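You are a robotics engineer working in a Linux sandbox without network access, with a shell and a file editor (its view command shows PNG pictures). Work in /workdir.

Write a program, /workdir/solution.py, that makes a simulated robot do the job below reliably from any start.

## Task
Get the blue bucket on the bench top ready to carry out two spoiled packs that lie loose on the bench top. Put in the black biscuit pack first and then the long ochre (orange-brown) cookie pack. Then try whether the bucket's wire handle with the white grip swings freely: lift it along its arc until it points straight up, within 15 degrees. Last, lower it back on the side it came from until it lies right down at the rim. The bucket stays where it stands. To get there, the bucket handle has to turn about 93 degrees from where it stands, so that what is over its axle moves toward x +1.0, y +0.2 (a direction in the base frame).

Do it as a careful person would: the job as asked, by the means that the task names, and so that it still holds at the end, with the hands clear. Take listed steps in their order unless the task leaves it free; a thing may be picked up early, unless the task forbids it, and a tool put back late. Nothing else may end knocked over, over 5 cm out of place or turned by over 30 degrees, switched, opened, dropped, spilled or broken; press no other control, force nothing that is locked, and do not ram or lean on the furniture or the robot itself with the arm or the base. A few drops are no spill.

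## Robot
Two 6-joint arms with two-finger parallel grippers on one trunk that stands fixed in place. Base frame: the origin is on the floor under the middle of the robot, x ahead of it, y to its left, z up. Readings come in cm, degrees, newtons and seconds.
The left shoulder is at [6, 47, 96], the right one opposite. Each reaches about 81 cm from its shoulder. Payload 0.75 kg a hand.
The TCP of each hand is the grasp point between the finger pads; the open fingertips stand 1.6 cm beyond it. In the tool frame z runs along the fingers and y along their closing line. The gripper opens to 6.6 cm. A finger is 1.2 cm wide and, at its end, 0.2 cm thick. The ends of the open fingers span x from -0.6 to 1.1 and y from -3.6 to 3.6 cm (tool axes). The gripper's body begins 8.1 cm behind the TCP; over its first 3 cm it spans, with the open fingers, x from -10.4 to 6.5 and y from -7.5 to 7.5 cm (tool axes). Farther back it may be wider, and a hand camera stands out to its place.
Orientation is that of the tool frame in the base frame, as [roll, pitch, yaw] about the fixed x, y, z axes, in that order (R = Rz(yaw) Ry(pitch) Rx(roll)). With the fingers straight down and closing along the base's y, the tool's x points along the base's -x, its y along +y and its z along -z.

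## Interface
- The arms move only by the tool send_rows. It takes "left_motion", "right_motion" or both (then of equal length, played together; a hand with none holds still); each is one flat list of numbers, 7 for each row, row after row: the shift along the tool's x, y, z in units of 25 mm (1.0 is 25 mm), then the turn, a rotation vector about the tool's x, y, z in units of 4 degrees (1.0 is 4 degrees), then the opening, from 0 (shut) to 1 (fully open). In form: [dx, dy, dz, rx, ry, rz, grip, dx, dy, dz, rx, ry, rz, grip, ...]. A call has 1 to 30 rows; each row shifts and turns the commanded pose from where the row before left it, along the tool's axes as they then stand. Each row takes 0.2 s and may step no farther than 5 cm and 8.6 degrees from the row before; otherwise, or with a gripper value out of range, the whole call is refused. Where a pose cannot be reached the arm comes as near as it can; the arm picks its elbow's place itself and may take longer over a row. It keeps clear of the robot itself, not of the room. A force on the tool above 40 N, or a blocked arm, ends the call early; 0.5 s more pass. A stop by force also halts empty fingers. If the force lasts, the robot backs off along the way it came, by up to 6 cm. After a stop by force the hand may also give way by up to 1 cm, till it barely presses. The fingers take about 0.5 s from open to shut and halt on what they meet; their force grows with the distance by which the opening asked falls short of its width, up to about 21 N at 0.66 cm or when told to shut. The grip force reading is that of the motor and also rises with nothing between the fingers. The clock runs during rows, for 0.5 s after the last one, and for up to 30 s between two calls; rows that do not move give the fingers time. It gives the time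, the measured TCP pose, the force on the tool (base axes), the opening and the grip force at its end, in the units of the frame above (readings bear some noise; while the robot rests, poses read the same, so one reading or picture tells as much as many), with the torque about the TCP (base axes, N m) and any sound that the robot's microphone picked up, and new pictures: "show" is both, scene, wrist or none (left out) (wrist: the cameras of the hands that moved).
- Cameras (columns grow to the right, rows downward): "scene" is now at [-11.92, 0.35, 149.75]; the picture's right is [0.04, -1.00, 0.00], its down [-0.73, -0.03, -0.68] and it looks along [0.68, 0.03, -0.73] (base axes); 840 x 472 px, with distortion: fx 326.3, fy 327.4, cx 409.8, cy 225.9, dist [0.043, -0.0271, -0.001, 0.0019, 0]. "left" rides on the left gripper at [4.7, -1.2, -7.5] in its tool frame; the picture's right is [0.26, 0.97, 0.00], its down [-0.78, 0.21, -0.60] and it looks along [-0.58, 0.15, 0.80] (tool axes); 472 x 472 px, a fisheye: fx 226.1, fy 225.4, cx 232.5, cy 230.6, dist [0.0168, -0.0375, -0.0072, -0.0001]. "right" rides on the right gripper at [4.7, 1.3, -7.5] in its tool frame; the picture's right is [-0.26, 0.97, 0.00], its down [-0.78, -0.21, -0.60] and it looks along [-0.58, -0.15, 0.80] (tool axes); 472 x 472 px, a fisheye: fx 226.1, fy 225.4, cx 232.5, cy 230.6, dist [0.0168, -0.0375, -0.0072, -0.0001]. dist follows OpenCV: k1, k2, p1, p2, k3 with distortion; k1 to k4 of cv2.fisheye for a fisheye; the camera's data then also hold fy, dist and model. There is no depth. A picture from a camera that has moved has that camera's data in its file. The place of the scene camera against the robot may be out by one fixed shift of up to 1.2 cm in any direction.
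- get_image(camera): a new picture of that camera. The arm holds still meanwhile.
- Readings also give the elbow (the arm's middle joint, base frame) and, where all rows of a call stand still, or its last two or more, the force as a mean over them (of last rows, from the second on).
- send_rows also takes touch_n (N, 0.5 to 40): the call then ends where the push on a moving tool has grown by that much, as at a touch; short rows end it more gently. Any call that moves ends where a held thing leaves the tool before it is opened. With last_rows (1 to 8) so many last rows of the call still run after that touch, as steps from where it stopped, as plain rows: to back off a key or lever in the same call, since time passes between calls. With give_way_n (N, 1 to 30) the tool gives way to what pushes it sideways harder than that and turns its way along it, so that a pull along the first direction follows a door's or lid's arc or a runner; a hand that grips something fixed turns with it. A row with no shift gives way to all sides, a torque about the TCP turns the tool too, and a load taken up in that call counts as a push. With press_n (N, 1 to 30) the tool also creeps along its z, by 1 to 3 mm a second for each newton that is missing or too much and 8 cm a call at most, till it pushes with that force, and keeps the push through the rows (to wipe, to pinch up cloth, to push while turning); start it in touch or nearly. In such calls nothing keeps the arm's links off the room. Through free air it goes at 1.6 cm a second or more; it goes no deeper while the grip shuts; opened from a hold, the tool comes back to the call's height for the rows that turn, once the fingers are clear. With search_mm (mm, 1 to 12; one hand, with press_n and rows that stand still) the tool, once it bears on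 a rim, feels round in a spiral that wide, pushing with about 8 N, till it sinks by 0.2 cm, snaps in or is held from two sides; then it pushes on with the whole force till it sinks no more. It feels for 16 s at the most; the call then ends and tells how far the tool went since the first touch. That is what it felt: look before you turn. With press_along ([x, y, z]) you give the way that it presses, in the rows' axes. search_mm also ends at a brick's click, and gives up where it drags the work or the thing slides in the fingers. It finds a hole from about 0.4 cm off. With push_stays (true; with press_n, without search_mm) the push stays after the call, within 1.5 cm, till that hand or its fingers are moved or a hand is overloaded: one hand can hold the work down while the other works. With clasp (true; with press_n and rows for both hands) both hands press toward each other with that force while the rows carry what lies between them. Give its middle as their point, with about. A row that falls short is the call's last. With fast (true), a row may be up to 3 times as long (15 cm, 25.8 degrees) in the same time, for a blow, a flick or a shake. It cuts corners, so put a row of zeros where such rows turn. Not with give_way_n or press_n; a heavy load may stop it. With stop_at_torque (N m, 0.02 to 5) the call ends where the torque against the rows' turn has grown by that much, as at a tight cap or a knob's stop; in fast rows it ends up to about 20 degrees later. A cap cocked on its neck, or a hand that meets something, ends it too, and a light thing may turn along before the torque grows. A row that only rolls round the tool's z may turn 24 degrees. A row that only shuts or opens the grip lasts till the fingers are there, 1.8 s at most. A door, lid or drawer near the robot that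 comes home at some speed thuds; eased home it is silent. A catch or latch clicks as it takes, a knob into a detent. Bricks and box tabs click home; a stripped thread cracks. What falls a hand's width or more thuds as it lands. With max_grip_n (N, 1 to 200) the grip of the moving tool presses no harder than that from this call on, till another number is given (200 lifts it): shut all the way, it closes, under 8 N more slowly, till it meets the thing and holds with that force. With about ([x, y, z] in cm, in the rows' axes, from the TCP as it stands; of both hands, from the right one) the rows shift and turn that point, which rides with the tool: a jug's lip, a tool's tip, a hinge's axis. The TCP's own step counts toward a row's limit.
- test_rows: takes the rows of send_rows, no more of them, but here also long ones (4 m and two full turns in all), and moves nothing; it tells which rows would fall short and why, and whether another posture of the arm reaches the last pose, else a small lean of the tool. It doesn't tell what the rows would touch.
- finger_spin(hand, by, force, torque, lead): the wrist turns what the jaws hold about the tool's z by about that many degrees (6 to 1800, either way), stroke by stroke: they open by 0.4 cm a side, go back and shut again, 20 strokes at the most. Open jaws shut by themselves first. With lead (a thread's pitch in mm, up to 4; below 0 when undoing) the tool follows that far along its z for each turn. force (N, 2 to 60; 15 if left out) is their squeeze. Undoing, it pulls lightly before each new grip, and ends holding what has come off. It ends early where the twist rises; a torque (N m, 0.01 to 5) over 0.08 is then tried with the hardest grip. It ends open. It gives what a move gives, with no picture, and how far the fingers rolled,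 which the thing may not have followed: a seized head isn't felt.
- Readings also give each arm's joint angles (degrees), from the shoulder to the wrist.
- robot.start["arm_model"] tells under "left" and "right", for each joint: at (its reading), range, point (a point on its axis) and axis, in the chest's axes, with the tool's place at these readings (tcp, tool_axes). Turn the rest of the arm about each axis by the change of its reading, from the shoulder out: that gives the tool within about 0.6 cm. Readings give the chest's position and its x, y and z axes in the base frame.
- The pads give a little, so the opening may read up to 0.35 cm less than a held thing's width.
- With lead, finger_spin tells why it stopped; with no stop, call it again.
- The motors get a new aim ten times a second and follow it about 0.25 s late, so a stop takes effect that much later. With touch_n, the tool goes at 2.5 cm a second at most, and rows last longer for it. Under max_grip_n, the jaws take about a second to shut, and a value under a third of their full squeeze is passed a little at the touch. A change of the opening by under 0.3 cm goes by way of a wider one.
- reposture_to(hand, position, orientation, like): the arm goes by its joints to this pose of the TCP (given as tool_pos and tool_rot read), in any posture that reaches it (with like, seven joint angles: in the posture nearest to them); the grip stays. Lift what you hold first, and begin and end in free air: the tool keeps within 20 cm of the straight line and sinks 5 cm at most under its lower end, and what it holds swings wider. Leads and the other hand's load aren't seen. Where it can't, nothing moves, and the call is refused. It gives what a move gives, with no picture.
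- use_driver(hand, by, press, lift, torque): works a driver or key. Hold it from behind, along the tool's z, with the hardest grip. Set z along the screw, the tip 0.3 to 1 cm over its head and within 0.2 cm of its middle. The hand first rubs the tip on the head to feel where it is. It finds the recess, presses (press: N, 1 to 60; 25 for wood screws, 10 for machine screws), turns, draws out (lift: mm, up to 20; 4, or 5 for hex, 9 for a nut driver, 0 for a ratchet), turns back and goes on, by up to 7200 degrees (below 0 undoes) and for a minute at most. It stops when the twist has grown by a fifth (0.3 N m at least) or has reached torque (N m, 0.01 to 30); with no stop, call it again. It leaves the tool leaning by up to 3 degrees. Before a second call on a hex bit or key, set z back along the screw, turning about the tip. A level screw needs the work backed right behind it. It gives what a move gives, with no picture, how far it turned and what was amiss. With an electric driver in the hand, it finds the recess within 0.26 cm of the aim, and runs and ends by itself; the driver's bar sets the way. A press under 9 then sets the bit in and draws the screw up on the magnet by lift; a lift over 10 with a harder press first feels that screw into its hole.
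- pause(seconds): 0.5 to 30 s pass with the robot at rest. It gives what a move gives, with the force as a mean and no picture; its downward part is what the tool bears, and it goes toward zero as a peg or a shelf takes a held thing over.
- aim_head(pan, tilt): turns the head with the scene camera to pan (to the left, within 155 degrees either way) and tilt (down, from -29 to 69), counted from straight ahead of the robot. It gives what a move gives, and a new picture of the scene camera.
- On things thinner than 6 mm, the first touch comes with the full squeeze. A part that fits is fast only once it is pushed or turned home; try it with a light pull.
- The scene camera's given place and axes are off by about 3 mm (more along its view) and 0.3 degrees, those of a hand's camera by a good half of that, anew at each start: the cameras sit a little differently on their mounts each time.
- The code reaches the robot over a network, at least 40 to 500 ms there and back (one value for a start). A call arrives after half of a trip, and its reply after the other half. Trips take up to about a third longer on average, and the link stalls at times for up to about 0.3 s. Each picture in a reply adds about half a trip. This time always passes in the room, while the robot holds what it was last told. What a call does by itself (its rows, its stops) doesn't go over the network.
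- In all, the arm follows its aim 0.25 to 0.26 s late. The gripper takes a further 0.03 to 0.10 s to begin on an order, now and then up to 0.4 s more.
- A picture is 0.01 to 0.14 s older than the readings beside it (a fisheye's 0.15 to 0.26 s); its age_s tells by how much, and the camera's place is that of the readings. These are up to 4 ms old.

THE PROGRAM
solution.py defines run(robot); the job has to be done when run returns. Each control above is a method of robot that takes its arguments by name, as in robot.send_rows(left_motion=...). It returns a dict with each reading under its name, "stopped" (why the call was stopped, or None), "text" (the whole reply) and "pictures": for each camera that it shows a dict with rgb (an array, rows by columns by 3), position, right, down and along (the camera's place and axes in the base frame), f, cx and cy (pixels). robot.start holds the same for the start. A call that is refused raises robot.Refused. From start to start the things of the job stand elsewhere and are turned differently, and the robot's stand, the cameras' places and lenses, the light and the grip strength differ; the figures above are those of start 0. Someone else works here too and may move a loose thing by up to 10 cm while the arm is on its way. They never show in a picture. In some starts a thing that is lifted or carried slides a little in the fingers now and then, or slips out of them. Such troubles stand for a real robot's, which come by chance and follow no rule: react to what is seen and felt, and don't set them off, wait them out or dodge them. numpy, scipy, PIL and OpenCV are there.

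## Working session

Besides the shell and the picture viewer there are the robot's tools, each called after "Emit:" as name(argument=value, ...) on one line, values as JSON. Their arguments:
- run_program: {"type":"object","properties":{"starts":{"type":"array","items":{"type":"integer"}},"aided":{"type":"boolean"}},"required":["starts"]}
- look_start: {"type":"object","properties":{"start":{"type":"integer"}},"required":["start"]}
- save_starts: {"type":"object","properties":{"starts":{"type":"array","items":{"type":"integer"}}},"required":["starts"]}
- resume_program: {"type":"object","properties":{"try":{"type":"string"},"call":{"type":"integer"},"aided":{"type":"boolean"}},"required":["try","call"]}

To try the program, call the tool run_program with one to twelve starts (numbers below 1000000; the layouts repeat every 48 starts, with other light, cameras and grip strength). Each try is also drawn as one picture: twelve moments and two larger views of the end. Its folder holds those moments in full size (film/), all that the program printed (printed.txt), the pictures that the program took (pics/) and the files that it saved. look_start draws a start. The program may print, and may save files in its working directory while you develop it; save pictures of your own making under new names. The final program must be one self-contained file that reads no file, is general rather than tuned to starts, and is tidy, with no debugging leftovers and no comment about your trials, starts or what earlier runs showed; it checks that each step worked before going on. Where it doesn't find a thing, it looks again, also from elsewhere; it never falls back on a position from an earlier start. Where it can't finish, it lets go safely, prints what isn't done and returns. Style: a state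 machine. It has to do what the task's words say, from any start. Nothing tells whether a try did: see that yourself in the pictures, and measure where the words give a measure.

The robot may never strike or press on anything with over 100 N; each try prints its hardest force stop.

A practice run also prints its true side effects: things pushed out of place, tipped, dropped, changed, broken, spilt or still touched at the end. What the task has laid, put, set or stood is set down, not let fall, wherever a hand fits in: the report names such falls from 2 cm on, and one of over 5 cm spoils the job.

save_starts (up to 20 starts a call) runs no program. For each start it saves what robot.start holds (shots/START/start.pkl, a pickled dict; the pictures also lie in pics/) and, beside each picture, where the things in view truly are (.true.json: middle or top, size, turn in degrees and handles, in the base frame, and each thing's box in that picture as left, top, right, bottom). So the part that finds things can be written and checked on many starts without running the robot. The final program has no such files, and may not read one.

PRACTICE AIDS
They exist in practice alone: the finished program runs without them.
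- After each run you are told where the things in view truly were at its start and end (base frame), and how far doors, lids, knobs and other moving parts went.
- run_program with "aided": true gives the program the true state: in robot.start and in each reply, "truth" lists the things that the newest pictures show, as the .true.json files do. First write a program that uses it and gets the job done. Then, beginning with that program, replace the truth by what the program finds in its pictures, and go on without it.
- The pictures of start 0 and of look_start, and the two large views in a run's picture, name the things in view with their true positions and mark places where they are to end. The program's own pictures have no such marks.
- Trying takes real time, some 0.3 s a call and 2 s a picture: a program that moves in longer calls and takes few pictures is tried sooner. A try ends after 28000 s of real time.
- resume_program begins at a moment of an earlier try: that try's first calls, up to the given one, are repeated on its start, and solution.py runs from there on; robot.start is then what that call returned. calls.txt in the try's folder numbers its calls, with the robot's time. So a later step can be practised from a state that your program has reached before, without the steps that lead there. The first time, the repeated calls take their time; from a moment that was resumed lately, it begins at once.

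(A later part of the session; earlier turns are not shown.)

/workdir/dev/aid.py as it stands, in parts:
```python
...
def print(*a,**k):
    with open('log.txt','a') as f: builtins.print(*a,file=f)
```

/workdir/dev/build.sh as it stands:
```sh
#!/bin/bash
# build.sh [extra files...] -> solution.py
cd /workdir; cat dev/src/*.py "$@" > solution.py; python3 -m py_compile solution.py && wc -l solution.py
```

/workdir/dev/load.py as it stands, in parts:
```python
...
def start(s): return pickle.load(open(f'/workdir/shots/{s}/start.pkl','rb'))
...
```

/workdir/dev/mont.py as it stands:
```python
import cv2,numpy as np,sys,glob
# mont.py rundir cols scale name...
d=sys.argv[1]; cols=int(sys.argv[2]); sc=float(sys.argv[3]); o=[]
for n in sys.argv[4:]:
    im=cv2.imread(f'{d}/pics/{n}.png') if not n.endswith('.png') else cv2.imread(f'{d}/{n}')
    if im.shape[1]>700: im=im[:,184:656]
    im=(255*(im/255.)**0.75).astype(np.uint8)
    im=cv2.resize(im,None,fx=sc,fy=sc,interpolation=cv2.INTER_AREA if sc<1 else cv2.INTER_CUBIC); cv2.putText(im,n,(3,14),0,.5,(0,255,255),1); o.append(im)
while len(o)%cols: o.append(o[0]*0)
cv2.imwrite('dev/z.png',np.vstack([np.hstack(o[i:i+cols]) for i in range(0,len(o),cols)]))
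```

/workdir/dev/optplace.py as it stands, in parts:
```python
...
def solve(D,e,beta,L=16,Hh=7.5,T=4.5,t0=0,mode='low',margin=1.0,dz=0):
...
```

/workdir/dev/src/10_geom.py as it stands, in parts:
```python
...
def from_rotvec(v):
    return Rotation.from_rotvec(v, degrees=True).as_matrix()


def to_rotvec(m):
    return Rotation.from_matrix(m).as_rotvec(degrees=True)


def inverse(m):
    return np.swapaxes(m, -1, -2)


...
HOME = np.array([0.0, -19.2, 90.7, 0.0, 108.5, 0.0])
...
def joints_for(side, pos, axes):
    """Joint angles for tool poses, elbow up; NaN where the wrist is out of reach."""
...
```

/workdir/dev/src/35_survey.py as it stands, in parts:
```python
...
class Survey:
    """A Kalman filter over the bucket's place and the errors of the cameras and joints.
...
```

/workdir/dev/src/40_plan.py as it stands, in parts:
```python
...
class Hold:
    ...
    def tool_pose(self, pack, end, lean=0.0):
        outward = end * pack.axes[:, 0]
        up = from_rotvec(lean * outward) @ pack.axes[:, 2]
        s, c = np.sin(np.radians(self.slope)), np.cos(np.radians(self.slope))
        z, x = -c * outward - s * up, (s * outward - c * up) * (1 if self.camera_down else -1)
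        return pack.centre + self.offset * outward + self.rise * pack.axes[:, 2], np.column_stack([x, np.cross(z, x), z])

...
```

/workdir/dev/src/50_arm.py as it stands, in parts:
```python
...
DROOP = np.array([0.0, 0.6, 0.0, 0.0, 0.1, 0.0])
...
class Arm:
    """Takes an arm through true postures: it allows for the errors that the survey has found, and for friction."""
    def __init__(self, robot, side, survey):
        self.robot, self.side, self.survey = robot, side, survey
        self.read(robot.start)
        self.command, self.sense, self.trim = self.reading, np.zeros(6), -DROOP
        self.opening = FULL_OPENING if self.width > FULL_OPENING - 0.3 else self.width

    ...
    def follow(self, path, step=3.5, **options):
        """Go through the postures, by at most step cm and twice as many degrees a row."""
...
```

```bash
cd /workdir; for s in 6 29; do echo == $s; tail -n +5 runs/018_start$s/log.txt | cut -c1-220; tail -5 runs/018_start$s/calls.txt | cut -c1-300; done; ls runs/018_start6/film; python3 dev/mont.py runs/018_start6 4 0.7 $(ls runs/018_start6/pics/*right.png | tail -4 | xargs -n1 basename | sed s/.png//)
```

```text
== 6
Hold(offset=3.5, slope=75, rise=2.2, camera_down=False) [4.390618123468171, 0.3539204755279255] 7.694105193025696 6.797676485382027
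Hold(offset=3.5, slope=75, rise=2.2, camera_down=True) [4.390618123468168, 3.8270572935402276] 9.11743556580898 8.21780607692834
Hold(offset=4, slope=60, rise=2.2, camera_down=True) [4.390618123468174, -0.9586483363048215] 8.160281962098956 7.260962647090125
Hold(offset=0, slope=90, rise=2.2, camera_down=True) [4.38791518194932, 4.378346194205429] 9.167399997941626 8.267639766940036
seen [ 37.12 -34.17  88.8 ] 162.55537399081663 -> (array([ 35.62, -33.67,  88.8 ]), np.float64(167.24670220223732))
seen [ 35.62 -33.67  88.8 ] 167.24670220223732 -> (array([ 36.44, -33.97,  88.8 ]), np.float64(168.68746786340236))
at right t 91.5 p [ 32.9  -33.42  91.11] err  f [1.4, 2.6, 7.0] w 6.6 0.0 q [  34.  -10.  132.  -15.   47. -126.] trim [-0.3 -0.   0.   0.6 -0.2 -0.4] 
      centre [36.1, -33.8, 88.7] top None in tool [ 2.46 -0.23  3.17] planned [2.81 0.   3.03]
shut right t 94.3 p [ 32.88 -33.5   90.9 ] err  f [-3.1, -1.0, 5.0] w 2.36 23.0 q [  34.   -9.  132.  -15.   47. -126.] trim [-0.3 -0.   0.   0.6 -0.2 -0.4] 
      centre [36.0, -34.0, 88.7] top 92.6 in tool [ 2.48 -0.13  2.94] planned [2.81 0.   3.03]
lift right t 96.6 p [ 32.89 -33.46  95.49] err  f [0.4, -0.6, -12.1] w 2.36 22.4 q [  34.  -13.  126.  -12.   58. -129.] trim [-0.3 -0.   0.   0.6 -0.2 -0.4] 
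      centre [35.9, -33.9, 93.1] top 97.2 in tool [ 2.35 -0.21  3.06] planned [2.81 0.   3.03]
over right t 104.8 p [ 47.37  -3.1  127.91] err  f [-16.3, -18.0, -20.5] w 2.34 22.3 q [ 48.  28.  24.  -3.  69. -14.] trim [-0.  -0.6 -0.  -0.  -0.1 -0. ] 
      centre [49.2, -2.2, 124.7] top 133.1 in tool [ 1.89 -0.09  3.3 ] planned [2.81 0.   3.03]
49 104.9 s get_image
50 109.5 s send_rows
51 110.5 s send_rows
52 111.5 s send_rows
53 112.8 s send_rows
== 29
Hold(offset=3.5, slope=75, rise=2.2, camera_down=False) [4.3906181234681725, -1.232981125781455] 7.963128279334415 7.06338167618901
Hold(offset=3.5, slope=75, rise=2.2, camera_down=True) [4.390618123468173, -1.232981125781455] 10.089623532922223 9.190010961033977
Hold(offset=4, slope=60, rise=2.2, camera_down=True) [4.390618123468175, -1.2876075239932576] 9.109090741588929 8.20912966836562
Hold(offset=0, slope=90, rise=2.2, camera_down=True) [-0.9142878147986078, 2.8287572932617895] 9.797275911112417 8.89767350054251
seen [ 39.58 -24.09  88.8 ] 165.35647150910387 -> (array([ 39.9 , -23.89,  88.8 ]), np.float64(171.15376656674394))
seen [ 39.9  -23.89  88.8 ] 171.15376656674394 -> (array([ 39.88, -23.95,  88.8 ]), np.float64(170.24916736705904))
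at right t 89.4 p [ 36.51 -23.38  91.03] err  f [1.9, 3.2, 7.8] w 6.59 0.1 q [  44.    6.  113.  -15.   52. -118.] trim [-0.2 -0.5  0.2  0.7 -0.3 -0.7] 
      centre [39.5, -24.1, 88.7] top None in tool [2.36 0.2  3.04] planned [2.81 0.   3.03]
shut right t 92.6 p [ 36.55 -23.51  90.83] err  f [-0.1, 1.8, 3.7] w 2.12 30.4 q [  44.    6.  114.  -15.   52. -118.] trim [-0.2 -0.5  0.2  0.7 -0.3 -0.7] 
      centre [39.5, -24.2, 88.7] top 93.2 in tool [2.37 0.18 2.84] planned [2.81 0.   3.03]
lift right t 95.2 p [ 36.18 -23.5   95.28] err  f [-1.4, -2.1, -11.2] w 2.12 30.8 q [  44.    3.  108.  -13.   62. -121.] trim [-0.2 -0.5  0.2  0.7 -0.3 -0.7] 
      centre [39.0, -24.2, 93.0] top 97.7 in tool [2.26 0.19 2.91] planned [2.81 0.   3.03]
over right t 105.2 p [ 46.46  -1.07 128.61] err  f [-16.1, -16.5, -16.6] w 2.16 30.3 q [48. 29. 22.  1. 66. -2.] trim [-0.  -0.6 -0.  -0.  -0.1 -0. ] 
      centre [47.8, -0.2, 125.7] top 134.1 in tool [ 1.89 -0.4   2.7 ] planned [2.81 0.   3.03]
48 101.5 s send_rows
49 105.2 s send_rows
50 105.5 s get_image
51 110.5 s send_rows
52 112.1 s send_rows
00_0s.png
01_8s.png
02_16s.png
03_29s.png
04_34s.png
05_53s.png
06_58s.png
07_71s.png
08_80s.png
09_93s.png
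10_105s.png
11_113s.png
```

View /workdir/runs/018_start6/film.png

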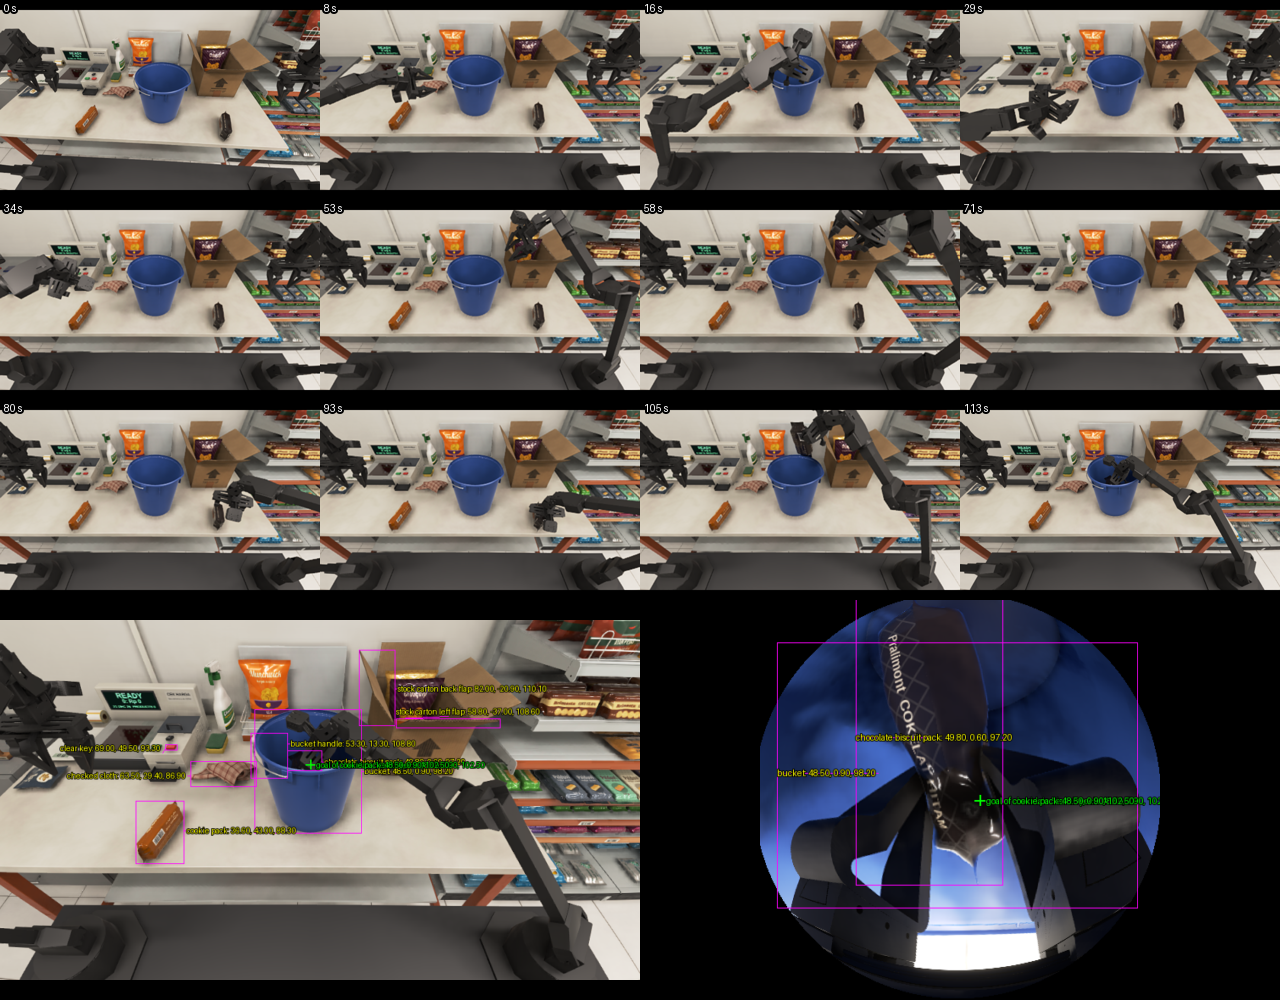

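```bash
cd /workdir; cat >> dev/aid.py <<'EOF'
import pickle
READS=[]
def log_reads():
    old=Arm.read
    def read(self,reply):
        old(self,reply); s=self.side
        READS.append((s,reply['t'],self.reading,getattr(self,'command',None),getattr(self,'sense',None),reply[s+'_wrist_force'],reply[s+'_wrist_torque'],reply.get('stopped'),self.width)); pickle.dump(READS,open('reads.pkl','wb'))
    Arm.read=read
EOF
cat > dev/e11.py <<'EOF'
def run(robot):
    log_reads(); S=Survey(); A=Arm(robot,'right',S); rng=np.random.default_rng(0)
    for base in ([0,-20,90,0,90,0],[10,-5,50,0,70,0],[20,10,35,0,70,0],[20,15,28,0,70,0],[20,18,22,0,70,0],[20,20,17,0,70,0]):
        base=np.array(base,float)
        for d in ([0,0,0,0,0,0],[0,2,2,0,2,0],[0,0,0,0,0,0],[0,2,-2,0,2,0],[0,0,0,0,0,0],[0,2,-2,0,-2,0],[0,0,0,0,0,0],[2,2,2,2,-2,2],[0,0,0,0,0,0]):
            try: A.follow([base+d],2.0)
            except Trouble as t: print('TROUBLE',base,d,str(t)[:100])
            print(base,d,A.reply['right_wrist_force'],A.reply['right_wrist_torque'])
    A.follow([HOME])
EOF
dev/build.sh dev/aid.py dev/e11.py
```

```text
1199 solution.py
```

Emit:
run_program(starts=[6,29], aided=true)

```text
start 6: the program ran to its end; ended at 78 s after 55 calls; force stops 0; side effects: none; picture: runs/019_start6/film.png
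truly, at the start (base frame, cm): chocolate biscuit pack middle [36.1, -33.8, 88.7], turned 168.0 degrees; bucket middle [48.5, 0.9, 98.2], turned 159.0 degrees; cookie pack middle [36.6, 43.0, 88.3], turned 169.0 degrees; bucket handle middle [53.3, 13.3, 108.8], turned to 93.0 degrees (shut 93.0, open -93.0); stock carton left flap middle [58.8, -37.0, 108.6], turned to 52.3 degrees (shut -90.0, open 60.0)
truly, at the end (base frame, cm): chocolate biscuit pack middle [36.1, -33.8, 88.7], turned 168.0 degrees; bucket middle [48.5, 0.9, 98.2], turned 159.0 degrees; cookie pack middle [36.6, 43.0, 88.3], turned 169.0 degrees; bucket handle middle [53.3, 13.3, 108.8], turned to 93.0 degrees (shut 93.0, open -93.0); stock carton left flap middle [58.8, -37.0, 108.6], turned to 52.3 degrees (shut -90.0, open 60.0)
truly, parts that move: bucket handle turns from 93 (shut) to -93 (open) degrees: 93 at the start, 93 to 93 on the way, 93 at the end; stock carton left flap turns from -90 (shut) to 60 (open) degrees: 52.3 at the start, 52.3 to 52.3 on the way, 52.3 at the end; stock carton back flap turns from -90 (shut) to 60 (open) degrees: 38.2 at the start, 38.2 to 38.2 on the way, 38.2 at the end; stock carton front flap turns from -90 (shut) to 60 (open) degrees: 55.4 at the start, 55.4 to 55.4 on the way, 55.4 at the end

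start 29: the program ran to its end; ended at 87 s after 55 calls; force stops 0; side effects: none; picture: runs/019_start29/film.png
truly, at the start (base frame, cm): chocolate biscuit pack middle [39.5, -24.1, 88.7], turned -10.0 degrees; bucket middle [49.5, 1.7, 98.2], turned 112.0 degrees; cookie pack middle [36.6, 33.3, 88.3], turned 176.0 degrees; bucket handle middle [61.8, 6.7, 108.8], turned to 93.0 degrees (shut 93.0, open -93.0); stock carton left flap middle [53.8, -37.0, 108.6], turned to 52.3 degrees (shut -90.0, open 60.0); clear key middle [64.0, 49.5, 93.3], slid to -0.0 (shut 0.0, open 0.3); print key middle [64.0, 54.5, 93.3], slid to -0.0 (shut 0.0, open 0.3); checked cloth middle [58.5, 29.4, 86.9], its own corners [[55.6, 28.6, 85.1], [61.9, 22.8, 85.3], [52.6, 27.1, 85.2], [56.0, 42.9, 85.5]], 17% lying open
truly, at the end (base frame, cm): chocolate biscuit pack middle [39.5, -24.1, 88.7], turned -10.0 degrees; bucket middle [49.5, 1.7, 98.2], turned 112.0 degrees; cookie pack middle [36.6, 33.3, 88.3], turned 176.0 degrees; bucket handle middle [61.8, 6.7, 108.8], turned to 93.0 degrees (shut 93.0, open -93.0); stock carton left flap middle [53.8, -37.0, 108.6], turned to 52.3 degrees (shut -90.0, open 60.0); clear key middle [64.0, 49.5, 93.3], slid to -0.0 (shut 0.0, open 0.3); print key middle [64.0, 54.5, 93.3], slid to -0.0 (shut 0.0, open 0.3); checked cloth middle [58.5, 29.4, 86.9], its own corners [[55.6, 28.6, 85.1], [61.9, 22.8, 85.3], [52.6, 27.1, 85.2], [56.0, 42.9, 85.5]], 17% lying open
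truly, parts that move: bucket handle turns from 93 (shut) to -93 (open) degrees: 93 at the start, 93 to 93 on the way, 93 at the end; stock carton left flap turns from -90 (shut) to 60 (open) degrees: 52.3 at the start, 52.3 to 52.3 on the way, 52.3 at the end; clear key slides from 0 (shut) to 3 (open) mm: -0 at the start, -0 to -0 on the way, -0 at the end; print key slides from 0 (shut) to 3 (open) mm: -0 at the start, -0 to -0 on the way, -0 at the end; stock carton front flap turns from -90 (shut) to 60 (open) degrees: 55.4 at the start, 55.4 to 55.4 on the way, 55.4 at the end; stock carton back flap turns from -90 (shut) to 60 (open) degrees: 38.2 at the start, 38.2 to 38.2 on the way, 38.2 at the end
```

```bash
cd /workdir; cat > dev/t23.py <<'EOF'
exec(open('/workdir/dev/load.py').read())
def jac(side,q):
    p,R=tool_pose(side,q); J=np.zeros((6,6))
    for i in range(6):
        d=np.zeros(6); d[i]=1e-3; p2,R2=tool_pose(side,q+d); J[:3,i]=(p2-p)/100/np.radians(1e-3); J[3:,i]=to_rotvec(R2@R.T)/1e-3
    return J
if __name__=='__main__':
  for r in pickle.load(open(sys.argv[1]+'/reads.pkl','rb'))[int(sys.argv[2]):]:
    s,t,q,c,sense,f,m,st,w=r
    if sense is None: continue
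    J=jac(s,q); print(q.round()[1:5],sense[1:5].astype(int),'F %4.1f'%np.linalg.norm(f),'tau',J.T@np.array(f+m),'sv %.3f'%np.linalg.svd(J)[1][-1],'STOP' if st else '')
EOF
python3 dev/t23.py runs/019_start6 2 | sed -n '1~1p' | cut -c1-110 | awk 'NR<10 || NR>26'
```

```text
[-18.  92.  -0.  92.] [1 1 0 1] F  5.0 tau [-0.28 -1.53 -2.02 -0.07 -0.73  0.04] sv 0.156 
[-20.  90.  -0.  90.] [-1 -1  0 -1] F  7.3 tau [-0.02  2.48  2.87 -0.08  0.83 -0.04] sv 0.153 
[-19.  89.   0.  92.] [ 1 -1  1  1] F 17.5 tau [-0.06  1.65  5.41 -0.1   2.59  0.05] sv 0.151 
[-20.  90.  -0.  90.] [-1  1 -1 -1] F 16.6 tau [ 0.21 -0.63 -4.75  0.22 -2.71  0.04] sv 0.153 
[-18.  88.  -0.  88.] [ 1 -1 -1 -1] F 15.4 tau [-0.38  1.61  5.21 -0.33  3.13 -0.02] sv 0.150 
[-20.  90.  -0.  90.] [-1  1 -1  1] F 16.7 tau [-0.25 -0.72 -5.09 -0.18 -3.43 -0.01] sv 0.153 
[-18.  91.   2.  88.] [ 1  1  1 -1] F  8.2 tau [-0.4  -1.97 -2.79 -0.26 -0.67 -0.02] sv 0.155 
[-20.  91.   0.  90.] [-1 -1 -1  1] F 10.1 tau [0.42 2.77 3.15 0.34 0.29 0.03] sv 0.154 
[-5. 49. -0. 71.] [ 1 -1 -1 -1] F 25.6 tau [-0.57  3.52  6.95 -0.22  5.37  0.03] sv 0.078 
[17. 25. -1. 72.] [ 1 -1  1 -1] F 30.3 tau [0.52 4.37 6.08 0.16 5.59 0.  ] sv 0.029 
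[18. 29. -0. 73.] [1 1 1 1] F 21.7 tau [ 0.21 -3.85 -4.92  0.05 -3.98  0.03] sv 0.037 
[17. 24. -0. 72.] [-1 -1  1 -1] F 14.1 tau [ 0.62  0.99 -1.03  0.16 -2.11  0.01] sv 0.028 
[17. 25. -0. 72.] [-1  1  1 -1] F 22.8 tau [ 0.36 -3.26 -4.57  0.13 -4.21 -0.  ] sv 0.029 
[15. 29. -0. 70.] [-1  1  1 -1] F 32.7 tau [ 0.73 -3.05 -5.95  0.23 -5.87  0.  ] sv 0.036 
[17. 26. -0. 68.] [ 1 -1  1 -1] F 24.9 tau [0.05 3.55 5.25 0.11 5.02 0.05] sv 0.031 
[16. 26. -0. 71.] [-1  1  1  1] F 31.3 tau [ 0.09 -2.26 -5.37  0.05 -6.02 -0.  ] sv 0.032 
[17. 30.  1. 68.] [ 1  1  1 -1] F 14.7 tau [-0.2  -4.24 -4.09 -0.13 -2.58 -0.07] sv 0.038 
[15. 27. -0. 71.] [-1 -1 -1  1] F 16.3 tau [0.3  5.01 4.67 0.17 3.01 0.05] sv 0.034 
[18. 23. -0. 70.] [ 1 -1  1 -1] F 24.8 tau [0.74 2.35 4.37 0.22 4.88 0.02] sv 0.024 
[20. 24. -0. 72.] [1 1 1 1] F  7.6 tau [ 0.66 -3.24 -2.7   0.15 -1.73 -0.05] sv 0.026 
[20. 19.  0. 72.] [-1 -1  1 -1] F  5.5 tau [ 0.61  3.85  2.5   0.13  1.06 -0.03] sv 0.017 
[20. 19.  0. 73.] [-1  1 -1  1] F 12.6 tau [ 0.48 -1.51 -2.24  0.14 -2.48  0.05] sv 0.015 
[20. 19.  0. 72.] [-1  1 -1 -1] F  7.7 tau [-0.3   3.1   2.31 -0.06  1.27 -0.  ] sv 0.016 
[20. 20. -0. 68.] [-1  1 -1 -1] F 12.6 tau [-0.55  4.31  3.53 -0.17  2.22 -0.02] sv 0.018 
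[18. 22. -0. 70.] [-1  1  1  1] F 27.6 tau [-0.12 -1.06 -3.66 -0.04 -4.74 -0.01] sv 0.022 
[19. 25.  2. 67.] [ 1  1  1 -1] F 11.9 tau [-0.75 -4.   -3.43 -0.27 -2.04 -0.06] sv 0.030 
[17. 23. -0. 69.] [-1 -1 -1  1] F 25.0 tau [ 0.04 -0.9  -3.44  0.   -4.39 -0.  ] sv 0.026 
[19. 20. -0. 68.] [ 1 -1 -1  1] F 13.2 tau [-0.1  -2.18 -2.55  0.02 -2.27  0.07] sv 0.019 
[23. 21.  0. 71.] [ 1 -1  1  1] F 10.2 tau [0.58 3.46 2.83 0.14 1.74 0.  ] sv 0.020 
[19. 19.  0. 69.] [-1 -1  1 -1] F  9.0 tau [ 0.24  3.91  2.83 -0.01  1.47 -0.09] sv 0.016 
[21. 17.  0. 71.] [ 1 -1  1  1] F 12.2 tau [ 0.47  0.65  1.48  0.08  1.91 -0.05] sv 0.013 
[20. 17. -0. 70.] [-1 -1 -1 -1] F  6.4 tau [-0.07  2.76  1.22  0.   -0.15  0.02] sv 0.013 
[21. 17.  0. 67.] [ 1 -1  1 -1] F 10.3 tau [ 0.29 -0.31  0.96  0.07  1.9  -0.01] sv 0.013 
[20. 17.  0. 69.] [-1 -1  1  1] F 13.7 tau [-0.41  0.74 -1.06 -0.04 -2.42  0.1 ] sv 0.013 
[23. 17.  2. 69.] [ 1  1  1 -1] F  4.8 tau [-0.21 -2.49 -1.53 -0.03 -0.48 -0.02] sv 0.013 
[20. 17. -1. 70.] [-1 -1 -1  1] F  6.8 tau [0.21 3.96 2.57 0.18 1.06 0.04] sv 0.013 
[-20.  91.   0. 108.] [-1  1  1  1] F 15.1 tau [ 0.21 -0.49 -4.3   0.19 -2.46  0.04] sv 0.156 
```

```bash
cd /workdir; cat > dev/t24.py <<'EOF'
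exec(open('/workdir/dev/t23.py').read().split("if __name__")[0])
R=[r for d in sys.argv[1:] for r in pickle.load(open(d+'/reads.pkl','rb'))[1:]]
Q=np.array([r[2] for r in R]); C=np.array([r[3] for r in R]); 
# command logged is the one before this call: use next
R2=[]
for d in sys.argv[1:]:
    L=pickle.load(open(d+'/reads.pkl','rb'))[1:]
    for a,b in zip(L,L[1:]): R2.append((a[2],b[3],a[4],np.array(a[5]+a[6])))
Q,C,S,W=map(np.array,zip(*R2)); J=np.array([jac('right',q) for q in Q])
E=C-Q
for i in list(range(0,9))+list(range(27,36)): print(Q[i].round(),E[i],W[i])
def model(x):
    k=x[:6]; lam=x[6]; w=np.array([1,1,1]+[x[7]]*3); Jw=J*w[:,None]
    tau=k*(E+x[8:14]*np.array([0,1,1,0,1,0]))
    return np.linalg.solve(Jw@inverse(Jw)+lam**2*np.eye(6),(Jw@tau[...,None]))[...,0]*w
f=least_squares(lambda x:(model(x)-W)[:,:3].ravel(),[-1,-1,-1,-1,-1,-1,.03,1,0,0,0,0,0,0],loss='soft_l1',f_scale=2); print(f.x,np.abs(f.fun).mean(),np.abs(W[:,:3]).mean())
print(np.hstack([model(f.x),W])[27:45])
EOF
python3 dev/t24.py runs/019_start6
```

```text
[  0. -20.  90.  -0.  90.   0.] [-0.2  -0.96 -0.31  0.07 -0.52 -0.28] [ 1.2   1.3  -6.8  -0.04  0.36 -0.03]
[  0. -18.  92.  -0.  92.   0.] [-0.1   0.59  0.41  0.11  0.1  -0.13] [ 1.   -0.9   4.8   0.12 -0.29 -0.01]
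[  0. -20.  90.  -0.  90.   0.] [-0.33 -0.92 -0.35  0.22 -0.63 -0.16] [-0.1  -0.1  -7.3  -0.08  0.31  0.01]
[ -0. -19.  89.   0.  92.  -0.] [ 0.06  0.69 -0.77 -0.19  0.28  0.01] [-10.6    0.   -13.9   -0.06  -0.3   -0.07]
[ -0. -20.  90.  -0.  90.  -0.] [ 0.09 -1.14  0.3  -0.11 -0.26  0.05] [11.8   0.7  11.6   0.08  0.31 -0.01]
[ -0. -18.  88.  -0.  88.  -0.] [ 0.22  0.28 -0.42 -0.11 -0.47  0.04] [-10.5   -1.1  -11.2   -0.1    0.35  -0.02]
[ -0. -20.  90.  -0.  90.  -0.] [ 0.28 -1.2   0.57 -0.12  0.03  0.1 ] [12.8  -0.9  10.7  -0.01 -0.28  0.01]
[  2. -18.  91.   2.  88.   2.] [ 0.17  0.1   0.84  0.21 -0.36  0.17] [ 1.8  -1.2   7.9  -0.07  0.16  0.01]
[ -0. -20.  91.   0.  90.  -0.] [ 0.31 -0.81 -0.87 -0.55  0.39  0.16] [  0.4    1.4  -10.     0.08  -0.33   0.  ]
[21. 17. 25. -1. 72.  0.] [-0.59 -1.43  2.79  0.68 -1.96 -0.35] [-18.    -5.5  -23.7    0.06  -0.24  -0.06]
[20. 18. 29. -0. 73.  0.] [-0.55 -1.24  1.45  0.64 -0.81 -0.28] [12.6   5.2  16.9  -0.1   0.29 -0.06]
[20. 17. 24. -0. 72. -0.] [-0.2  -3.32  3.32  0.19 -2.21 -0.08] [10.5   5.3   7.8  -0.12  0.22 -0.1 ]
[20. 17. 25. -0. 72. -0.] [-0.26 -1.4   1.22  0.27 -0.62 -0.05] [13.3   5.6  17.7  -0.07  0.19  0.  ]
[20. 15. 29. -0. 70. -0.] [-0.25 -1.44 -0.31  0.25  0.15 -0.05] [20.5   9.1  23.8  -0.11  0.25 -0.05]
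[20. 17. 26. -0. 68.  0.] [-0.34 -0.07 -0.13  0.45 -0.6  -0.13] [-15.4   -5.7  -18.7   -0.04   0.35   0.07]
[20. 16. 26. -0. 71. -0.] [-0.25 -2.57  1.99  0.36 -0.73 -0.08] [21.3   7.9  21.6   0.1  -0.23  0.04]
[22. 17. 30.  1. 68.  2.] [-0.41 -0.3   0.71  0.84 -0.53 -0.06] [ 6.2   2.3  13.1  -0.23  0.29 -0.04]
[20. 15. 27. -0. 71.  0.] [-0.38 -1.72  0.5   0.06 -0.57 -0.21] [ -6.1   -1.7  -15.     0.15  -0.2    0.03]
[-0.78 -2.   -2.34 -0.76 -2.4  -0.84 -0.    0.   -0.   -0.22  0.36 -0.   -0.31  0.  ] 6.384552748674832 7.883950617283952
[[  0.2    1.01   2.38  -0.31   0.73  -0.19 -18.    -5.5  -23.7    0.06  -0.24  -0.06]
 [  4.57   2.52   2.92  -0.27   0.51  -0.17  12.6    5.2   16.9   -0.1    0.29  -0.06]
 [  8.21   3.32   3.96  -0.35   0.9   -0.05  10.5    5.3    7.8   -0.12   0.22  -0.1 ]
 [  5.11   2.26   2.56  -0.19   0.38  -0.06  13.3    5.6   17.7   -0.07   0.19   0.  ]
 [  6.29   2.67   0.28  -0.09   0.12  -0.05  20.5    9.1   23.8   -0.11   0.25  -0.05]
 [ -5.04  -1.35  -3.62  -0.11   0.13  -0.1  -15.4   -5.7  -18.7   -0.04   0.35   0.07]
 [ 12.53   4.96   6.36  -0.27   0.61  -0.08  21.3    7.9   21.6    0.1   -0.23   0.04]
 [  0.12   0.58   1.1   -0.29   0.26  -0.13   6.2    2.3   13.1   -0.23   0.29  -0.04]
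 [  4.83   2.41   0.3   -0.11   0.36  -0.06  -6.1   -1.7  -15.     0.15  -0.2    0.03]
 [ -6.51  -1.78  -5.32  -0.06  -0.07  -0.12 -16.8   -4.5  -17.7   -0.14   0.33  -0.1 ]
 [  1.73   1.45   2.39  -0.15   0.15  -0.13   1.7    2.     7.1    0.01  -0.26  -0.04]
 [  5.65   2.1    0.14  -0.19   0.49   0.05   1.6    2.    -4.9   -0.17   0.26  -0.1 ]
 [  5.37   1.74   3.1   -0.16   0.24   0.08   7.6    3.9    9.3    0.06  -0.12  -0.1 ]
 [  6.9    2.11   2.74  -0.26   0.54   0.11  -1.2   -1.2   -7.5    0.11  -0.22   0.08]
 [  1.91   0.67  -1.79  -0.16   0.17   0.04  -3.6   -2.5  -11.8    0.09  -0.27   0.05]
 [  6.95   2.86   1.77  -0.18   0.19  -0.08  19.2    6.8   18.6   -0.06   0.16   0.01]
 [ -5.26  -2.14  -3.16  -0.1   -0.2   -0.07   4.5    0.4   11.    -0.19   0.27   0.  ]
 [  1.05   0.83  -4.     0.03  -0.15   0.01  17.4    6.5   16.7   -0.02   0.03  -0.01]]
```

```bash
cd /workdir; cat > dev/t25.py <<'EOF'
exec(open('/workdir/dev/load.py').read())
for d in sys.argv[1:]:
    L=pickle.load(open(d+'/reads.pkl','rb')); p0,R0=tool_pose('right',L[0][2]); print(p0,Rotation.from_matrix(R0).as_euler('xyz',degrees=True)); L=L[1:]
    Q,C,S=map(np.array,zip(*[(a[2],b[3],a[4]) for a,b in zip(L,L[1:])]))
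    def res(x,n=len(Q)):
        R=from_rotvec(x[3:6]); p,A=tool_pose('right',C); c=joints_for('right',p0+x[:3]+(p-p0)@R.T,R@A)
        return np.nan_to_num(c-Q-x[6:12]*S-np.array([0,x[12],x[13],0,x[14],0]))[:n]
    f=least_squares(lambda x:res(x,36).ravel(),np.zeros(15),loss='soft_l1',f_scale=.3); print(f.x); print('start',p0+f.x[:3],Rotation.from_matrix(from_rotvec(f.x[3:6])@R0).as_euler('xyz',degrees=True)); r=res(f.x); print([np.abs(r[i:i+9]).mean(0).round(2)[[1,2,4]].tolist() for i in range(0,len(r),9)])
for s in range(6): d=start(s); print(d['right_tool_pos'],d['right_tool_rot'],d['left_tool_pos'],d['left_tool_rot'])
EOF
python3 dev/t25.py runs/019_start6 runs/019_start29
```

```text
[ 30.05 -46.97 115.82] [179.9  -0.4 179.8]
[-0.31 -0.04  0.46  0.01 -0.45  0.04  0.06  0.77  0.36  0.07  0.27  0.12 -0.92 -0.59  0.31]
start [ 29.74 -47.01 116.28] [179.89   0.05 179.84]
[[0.19, 0.25, 0.15], [0.25, 0.37, 0.16], [0.4, 0.53, 0.34], [0.67, 1.06, 0.61], [1.16, 2.25, 1.12], [0.29, 0.93, 0.49]]
[ 30.05 -47.06 115.82] [-179.9   -0.4 -180. ]
[-0.06 -0.03  0.26 -0.13 -0.59 -0.03  0.13  0.78  0.5   0.1   0.35  0.2  -0.85 -0.18 -0.27]
start [ 29.99 -47.09 116.08] [-179.77    0.19  179.97]
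[[0.26, 0.1, 0.15], [0.2, 0.36, 0.21], [0.34, 0.62, 0.31], [0.4, 0.96, 0.6], [0.45, 0.94, 0.5], [0.1, 0.62, 0.28]]
[30.09, -47.0, 115.83] [-179.9, -0.3, -179.8] [30.01, 46.97, 115.81] [179.9, -0.4, 180.0]
[30.03, -46.98, 115.81] [-179.9, -0.4, 179.9] [30.05, 46.97, 115.79] [179.9, -0.4, 180.0]
[30.07, -46.99, 115.81] [179.9, -0.4, -179.9] [30.06, 46.96, 115.85] [179.9, -0.3, -179.9]
[30.05, -47.01, 115.83] [-179.9, -0.3, -179.9] [30.03, 46.99, 115.78] [179.9, -0.4, -179.9]
[30.07, -46.95, 115.83] [-180.0, -0.4, 179.9] [30.07, 47.05, 115.78] [-179.9, -0.4, 179.9]
[30.04, -47.02, 115.85] [-179.9, -0.3, -179.8] [30.02, 47.04, 115.77] [-179.9, -0.5, 180.0]
```

```bash
cd /workdir; python3 - <<'EOF'
p='dev/src/50_arm.py'; s=open(p).read()
s=s.replace('''        self.command, self.sense, self.trim = self.reading, np.zeros(6), -DROOP
''','''        pos, angles = (np.round(robot.start[side + key]) for key in ("_tool_pos", "_tool_rot"))
        self.command = joints_for(side, pos, Rotation.from_euler("xyz", angles, degrees=True).as_matrix())
        self.sense, self.trim = np.zeros(6), -DROOP
''')
open(p,'w').write(s)
EOF
cat > dev/e11.py <<'EOF'
def run(robot):
    log_reads(); S=Survey(); A=Arm(robot,'left',S); rng=np.random.default_rng(0)
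    for base in ([0,-20,90,0,90,0],[-15,0,120,0,50,0],[-15,20,90,40,60,30],[-15,35,60,-60,70,30],[-15,45,45,0,80,0],[-15,50,36,0,80,0],[-15,52,30,0,80,0],[-15,54,25,0,80,0],[-15,56,21,0,80,0],[-15,25,25,0,80,0]):
        base=np.array(base,float)
        for d in ([0,0,0,0,0,0],[2,2,2,2,2,2],[0,0,0,0,0,0],[0,2,-2,0,2,0],[0,0,0,0,0,0],[0,2,-2,0,-2,0],[0,0,0,0,0,0],[0,-4,0,0,0,0],[0,0,0,0,0,0]):
            try: A.follow([base+d],2.0)
            except Trouble as t: print('TROUBLE',base,d,str(t)[:100])
    A.follow([HOME])
EOF
dev/build.sh dev/aid.py dev/e11.py
```

```text
1200 solution.py
```

Emit:
run_program(starts=[6,26], aided=true)

```text
start 6: the program ran to its end; ended at 136 s after 91 calls; force stops 4, the hardest at 40 N; side effects: none; picture: runs/020_start6/film.png
truly, at the start (base frame, cm): chocolate biscuit pack middle [36.1, -33.8, 88.7], turned 168.0 degrees; bucket middle [48.5, 0.9, 98.2], turned 159.0 degrees; cookie pack middle [36.6, 43.0, 88.3], turned 169.0 degrees; bucket handle middle [53.3, 13.3, 108.8], turned to 93.0 degrees (shut 93.0, open -93.0); stock carton left flap middle [58.8, -37.0, 108.6], turned to 52.3 degrees (shut -90.0, open 60.0)
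truly, at the end (base frame, cm): chocolate biscuit pack middle [36.1, -33.8, 88.7], turned 168.0 degrees; bucket middle [48.3, 0.9, 98.2], turned 160.0 degrees; cookie pack middle [40.5, 44.4, 88.3]; bucket handle middle [52.9, 13.3, 108.8], turned to 93.0 degrees (shut 93.0, open -93.0); stock carton left flap middle [58.8, -37.0, 108.6], turned to 52.3 degrees (shut -90.0, open 60.0)
truly, parts that move: bucket handle turns from 93 (shut) to -93 (open) degrees: 93 at the start, 86.7 to 93 on the way, 93 at the end; stock carton left flap turns from -90 (shut) to 60 (open) degrees: 52.3 at the start, 52.3 to 52.3 on the way, 52.3 at the end; clear key slides from 0 (shut) to 3 (open) mm: -0 at the start, -0 to -0 on the way, -0 at the end; print key slides from 0 (shut) to 3 (open) mm: -0 at the start, -0 to -0 on the way, -0 at the end; station power switch turns from -12 (shut) to 12 (open) degrees: 12 at the start, 12 to 12 on the way, 12 at the end; label roll lid turns from 0 (shut) to 93 (open) degrees: -0 at the start, -0 to -0 on the way, -0 at the end; spray bottle trigger turns from 0 (shut) to 20 (open) degrees: -0 at the start, -0 to -0 on the way, -0 at the end; stock carton back flap turns from -90 (shut) to 60 (open) degrees: 38.2 at the start, 38.2 to 38.2 on the way, 38.2 at the end

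start 26: the program crashed; ended at 147 s after 91 calls; force stops 10, the hardest at 40 N; side effects: none; picture: runs/020_start26/film.png
truly, at the start (base frame, cm): chocolate biscuit pack middle [53.6, -21.8, 88.7], turned -3.0 degrees; bucket middle [52.0, 2.9, 98.2], turned 14.0 degrees; cookie pack middle [49.1, 40.7, 88.3], turned 0.0 degrees; bucket handle middle [55.2, -10.0, 108.8], turned to 93.0 degrees (shut 93.0, open -93.0); stock carton left flap middle [63.8, -37.0, 108.6], turned to 52.3 degrees (shut -90.0, open 60.0)
truly, at the end (base frame, cm): chocolate biscuit pack middle [53.6, -21.8, 88.7], turned -3.0 degrees; bucket middle [52.0, 0.1, 98.2], turned 10.0 degrees; cookie pack middle [45.8, 47.9, 87.5]; bucket handle middle [54.4, -13.0, 108.8], turned to 93.0 degrees (shut 93.0, open -93.0); stock carton left flap middle [63.8, -37.0, 108.6], turned to 52.3 degrees (shut -90.0, open 60.0); clear key middle [74.0, 49.5, 93.3], slid to -0.0 (shut 0.0, open 0.3); checked cloth middle [68.4, 29.4, 86.8], its own corners [[65.6, 28.6, 85.1], [71.9, 22.8, 85.4], [62.4, 27.0, 85.1], [65.9, 42.9, 85.5]], 18% lying open; print key middle [74.0, 54.5, 93.3], slid to -0.0 (shut 0.0, open 0.3); station power switch middle [79.6, 52.0, 93.2], turned to 12.0 degrees (shut -12.0, open 12.0); spray bottle trigger middle [97.4, 38.1, 107.5], turned to -0.0 degrees (shut 0.0, open 20.0)
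truly, parts that move: bucket handle turns from 93 (shut) to -93 (open) degrees: 93 at the start, 93 to 93 on the way, 93 at the end; stock carton left flap turns from -90 (shut) to 60 (open) degrees: 52.3 at the start, 52.3 to 52.3 on the way, 52.3 at the end; clear key slides from 0 (shut) to 3 (open) mm: -0 at the start, -0 to -0 on the way, -0 at the end; print key slides from 0 (shut) to 3 (open) mm: -0 at the start, -0 to -0 on the way, -0 at the end; station power switch turns from -12 (shut) to 12 (open) degrees: 12 at the start, 12 to 12 on the way, 12 at the end; label roll lid turns from 0 (shut) to 93 (open) degrees: -0 at the start, -0 to -0 on the way, -0 at the end; spray bottle trigger turns from 0 (shut) to 20 (open) degrees: -0 at the start, -0 to -0 on the way, -0 at the end
Traceback (most recent call last):
  File "solution.py", line 1200, in run
    A.follow([HOME])
    ~~~~~~~~^^^^^^^^
  File "solution.py", line 1112, in follow
    self.send(batch, np.full(len(batch), self.opening), **options)
    ~~~~~~~~~^^^^^^^^^^^^^^^^^^^^^^^^^^^^^^^^^^^^^^^^^^^^^^^^^^^^^
  File "solution.py", line 1093, in send
    raise Trouble(f"the {self.side} arm was stopped: {reply['stopped']}")
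<run_path>.Trouble: the left arm was stopped: stopped in row 3 (left hand): the force on the tool passed its limit at 40 N (the readings are from after the stop); the commanded pose is now the measured one
```

```bash
cd /workdir; cat > dev/t26.py <<'EOF'
exec(open('/workdir/dev/load.py').read())
for d in sys.argv[1:]:
    L=pickle.load(open(d+'/reads.pkl','rb'))[1:]
    for i,(a,b) in enumerate(zip(L,L[1:])):
        if i>=36: print(i,a[2].round(1)[[1,2,4]],(b[3]-a[2])[[1,2,4]].round(1),a[4][[1,2,4]].astype(int),'F %.0f'%np.linalg.norm(a[5]),'STOP' if a[7] else '', end=' |' if i%2==0 else '\n')
    print()
EOF
python3 dev/t26.py runs/020_start6 runs/020_start26
```

```text
36 [45.5 45.3 79.9] [-0.4 -0.5  0.2] [ 1 -1  1] F 35  |37 [47.3 47.1 81.7] [-0.2  0.1  0.3] [1 1 1] F 8 
38 [47.  44.5 80.5] [-3.3  0.3 -0.8] [-1 -1 -1] F 8  |39 [46.7 43.1 81.7] [-1.  -0.4  0.3] [-1 -1  1] F 28 
40 [46.8 44.1 80.5] [-3.1  1.2 -0.8] [-1  1 -1] F 28  |41 [47.2 43.7 77.9] [-0.1 -1.  -0.2] [ 1 -1 -1] F 20 
42 [46.3 45.3 79.6] [-2.6 -0.   0.5] [-1  1  1] F 34  |43 [42.6 45.1 80. ] [-2.9 -0.4  0. ] [-1 -1  1] F 13 
44 [44.8 45.3 79.9] [ 0.3 -0.6  0.1] [ 1 -1  1] F 11  |45 [50.2 36.9 79.6] [-0.1 -1.2  0.4] [ 1 -1  1] F 38 
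46 [52.4 37.8 81.9] [-0.3  0.5  0.2] [1 1 1] F 8  |47 [51.4 36.4 79.7] [-2.7 -0.7  0.1] [-1 -1 -1] F 11 
48 [52.7 33.8 82. ] [-0.6 -0.   0. ] [ 1 -1  1] F 37  |49 [51.9 35.5 80.8] [0. 0. 0.] [-1  1 -1] F 34 STOP
50 [51.6 33.4 78.5] [-0.9  0.4 -0.8] [-1 -1 -1] F 24  |51 [51.3 35.1 79.9] [-2.6  1.1  0.1] [-1  1  1] F 39 
52 [47.  36.2 80.4] [-2.3  0.  -0.4] [-1  1  1] F 11  |53 [49.8 36.  79.8] [ 0.3 -0.2 -0. ] [ 1 -1 -1] F 38 
54 [51.9 29.9 80.3] [ 0.2 -0.1 -0.3] [ 1 -1  1] F 38  |55 [54.5 30.9 82.4] [-0.4  1.3 -0.4] [1 1 1] F 23 
56 [54.3 27.  81.3] [-3.6  2.7 -1.6] [-1 -1 -1] F 30  |57 [54.  28.2 82.3] [-1.3  0.  -0.2] [-1  1  1] F 20 
58 [52.9 29.  80.8] [0. 0. 0.] [-1  1 -1] F 37 STOP |59 [53.6 28.7 77.9] [ 0.5 -0.9 -0.1] [ 1 -1 -1] F 36 
60 [52.6 30.3 79.6] [0. 0. 0.] [-1  1  1] F 33 STOP |61 [48.4 30.  80. ] [-1.7 -0.3  0.1] [-1 -1  1] F 17 
62 [47.8 31.3 79.5] [0. 0. 0.] [ 1 -1  1] F 29 STOP |63 [53.2 25.2 79.7] [ 0.9 -0.4  0.4] [ 1 -1  1] F 32 
64 [56.  25.9 82.6] [ 0.1  1.4 -0.6] [1 1 1] F 34  |65 [54.8 21.7 81.4] [-2.1  3.  -1.7] [-1 -1 -1] F 17 
66 [56.5 22.3 82.1] [-0.4  1.  -0.1] [1 1 1] F 18  |67 [55.  23.7 80. ] [-2.3  1.5 -0.2] [-1  1 -1] F 34 
68 [58.  17.3 80.6] [-1.9  5.4 -2.8] [ 1 -1 -1] F 21  |69 [56.1 21.5 81.3] [-3.4  3.7 -1.6] [-1  1 -1] F 32 
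70 [50.6 25.  79.8] [-1.9  0.3 -0.1] [-1  1 -1] F 34  |71 [52.8 26.5 79.2] [ 1.3 -1.2  0.8] [1 1 1] F 33 
72 [56.8 18.5 81.5] [-0.7  2.2 -1.4] [ 1 -1  1] F 21  |73 [58.7 22.9 81.7] [-0.6  0.4  0.3] [1 1 1] F 20 
74 [56.3 20.9 79.6] [-1.6 -0.1  0.1] [-1 -1 -1] F 10  |75 [58.  17.3 82.9] [ 0.1  1.4 -0.9] [ 1 -1  1] F 18 
76 [57.9 18.4 81.1] [-3.2  2.9 -1.4] [-1  1 -1] F 24  |77 [57.2 17.5 78.5] [-0.5  1.7 -0.8] [-1  1 -1] F 9 
78 [56.2 18.3 81.3] [-1.5  3.  -1.2] [-1  1  1] F 17  |79 [51.5 22.4 78.7] [-0.8 -1.2  1.1] [-1  1 -1] F 32 
80 [56.7 18.1 81.3] [-0.6  2.6 -1.2] [ 1 -1  1] F 20  |81 [25.  25.8 79.4] [-1.3 -0.6  0.4] [-1  1 -1] F 11 
82 [24.7 30.  80.1] [ 2.4 -2.8  2. ] [1 1 1] F 21  |83 [25.2 25.3 79.3] [-0.1 -0.6  0.7] [ 1 -1  1] F 25 
84 [25.8 23.9 81. ] [ 1.3 -1.2  1.1] [ 1 -1  1] F 14  |85 [23.6 27.4 78.6] [ 0.1 -2.2  1.2] [-1  1 -1] F 36 
86 [24.  27.2 75.5] [ 3.1 -4.5  2.2] [ 1 -1 -1] F 17  |87 [24.6 27.3 77.9] [ 0.5 -2.5  2.1] [ 1 -1  1] F 30 
88 [18.7 29.  77.9] [ 1.  -4.2  2.1] [-1 -1  1] F 12  |89 [22.4 28.1 78.3] [ 2.7 -3.3  1.8] [ 1 -1  1] F 18 

36 [45.6 44.9 80. ] [-0.5 -0.1  0. ] [ 1 -1  1] F 28  |37 [48.2 45.9 82.8] [-1.1  1.3 -0.7] [1 1 1] F 21 
38 [46.6 45.  80.1] [-2.9 -0.2 -0.4] [-1 -1 -1] F 12  |39 [47.3 43.3 81.7] [-0.2 -0.6  0.3] [ 1 -1  1] F 21 
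40 [47.1 44.  80.7] [-3.4  1.3 -1. ] [-1  1 -1] F 30  |41 [47.  42.3 78.4] [-1.3  0.5 -0.6] [-1 -1 -1] F 7 
42 [46.8 44.5 80.1] [-3.1  0.8 -0. ] [-1  1  1] F 32  |43 [43.5 44.  81.1] [-3.8  1.3 -1. ] [-1  1  1] F 7 
44 [46.4 43.3 80.9] [-1.3  1.9 -1.1] [ 1  1 -1] F 12  |45 [51.7 33.7 81.5] [-1.6  2.1 -1.7] [ 1 -1 -1] F 32 
46 [53.1 37.1 82.8] [-1.   1.1 -0.7] [1 1 1] F 5  |47 [52.2 34.5 80.7] [-3.5  1.3 -1. ] [-1 -1 -1] F 15 
48 [52.3 32.9 82.5] [-1.6  0.8 -0.4] [-1 -1  1] F 27  |49 [52.1 33.6 81.4] [-3.4  2.6 -1.7] [-1  1 -1] F 32 
50 [52.3 33.  79.1] [-1.6  1.2 -1.3] [-1  1 -1] F 17  |51 [52.2 33.5 81.7] [-3.5  2.7 -1.6] [-1  1  1] F 5 
52 [48.  35.1 80.6] [-3.3  1.2 -0.9] [-1  1 -1] F 39  |53 [50.5 35.7 80. ] [-0.4  0.6 -0.3] [ 1  1 -1] F 8 
54 [52.8 29.5 80.5] [-0.7  0.3 -0.7] [ 1 -1 -1] F 32  |55 [54.2 31.9 82.1] [-0.1  0.3 -0. ] [1 1 1] F 5 
56 [54.8 26.  82. ] [-4.1  3.7 -2.2] [-1 -1 -1] F 4  |57 [55.1 25.1 83.2] [-2.4  3.1 -1.5] [-1  1 -1] F 25 
58 [54.7 28.  81.2] [-4.   2.2 -1.4] [-1  1 -1] F 27  |59 [54.8 27.7 78.4] [-2.1  0.6 -0.6] [-1  1 -1] F 9 
60 [54.3 28.8 80.4] [-3.6  1.4 -0.3] [-1  1  1] F 36  |61 [50.6 28.6 81.1] [-3.9  1.6 -1.3] [-1  1 -1] F 9 
62 [52.3 30.3 79.8] [-0.2 -0.1 -0. ] [ 1  1 -1] F 11  |63 [54.9 24.8 80.2] [-0.8 -0.  -0.1] [ 1 -1  1] F 12 
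64 [56.9 25.9 82.6] [-0.8  1.3 -0.5] [1 1 1] F 7  |65 [57.2 22.3 81.5] [-4.5  2.4 -1.7] [-1 -1 -1] F 9 
66 [56.6 23.5 82.1] [-1.9 -0.2 -0. ] [-1  1  1] F 26  |67 [55.9 24.5 80.4] [-3.2  0.8 -0.6] [-1  1 -1] F 36 
68 [57.  19.6 79.7] [-2.3  3.1 -2. ] [-1 -1 -1] F 23  |69 [56.3 21.8 81.6] [-3.6  3.4 -1.5] [-1  1  1] F 20 
70 [52.7 23.1 81.2] [-4.   2.1 -1.5] [-1  1 -1] F 30  |71 [55.5 22.9 81.2] [-1.4  2.3 -1.5] [ 1  1 -1] F 8 
72 [58.3 17.3 81.9] [-2.2  3.4 -2.2] [ 1 -1 -1] F 15  |73 [61.  20.2 83.4] [-4.3  3.1 -1.7] [-1  1 -1] F 28 
74 [59.4 18.3 81.5] [-4.7  2.9 -1.8] [-1  1 -1] F 16  |75 [59.5 17.5 83.1] [-2.8  1.7 -1. ] [-1  1  1] F 14 
76 [57.2 17.3 81.8] [-2.5  3.9 -2.1] [-1  1 -1] F 9  |77 [59.7 17.3 79.5] [-1.6  1.9 -1.7] [ 1  1 -1] F 6 
78 [59.3 17.3 81.9] [-4.6  3.9 -1.8] [-1  1  1] F 10  |79 [55.4 17.3 81.5] [-4.7  3.9 -1.7] [-1  1 -1] F 14 
80 [58.5 17.3 81.9] [-2.4  3.9 -2.1] [ 1  1 -1] F 12  |81 [41.2 17.3 84.8] [0. 0. 0.] [-1  1 -1] F 25 STOP
82 [41.  17.5 85.6] [0. 0. 0.] [-1  1 -1] F 38 STOP |83 [39.  17.3 86.1] [0. 0. 0.] [-1  1 -1] F 22 STOP
84 [39.3 17.7 87.3] [0. 0. 0.] [-1  1 -1] F 35 STOP |85 [32.3 18.2 86.1] [0. 0. 0.] [-1  1 -1] F 12 STOP
86 [31.7 18.3 83.5] [0. 0. 0.] [-1  1 -1] F 30 STOP |87 [31.4 17.5 85. ] [0. 0. 0.] [-1  1 -1] F 28 STOP
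88 [29.2 17.3 86.5] [0. 0. 0.] [-1  1 -1] F 11 STOP |89 [29.4 17.3 86.1] [0. 0. 0.] [-1  1 -1] F 10 STOP
```

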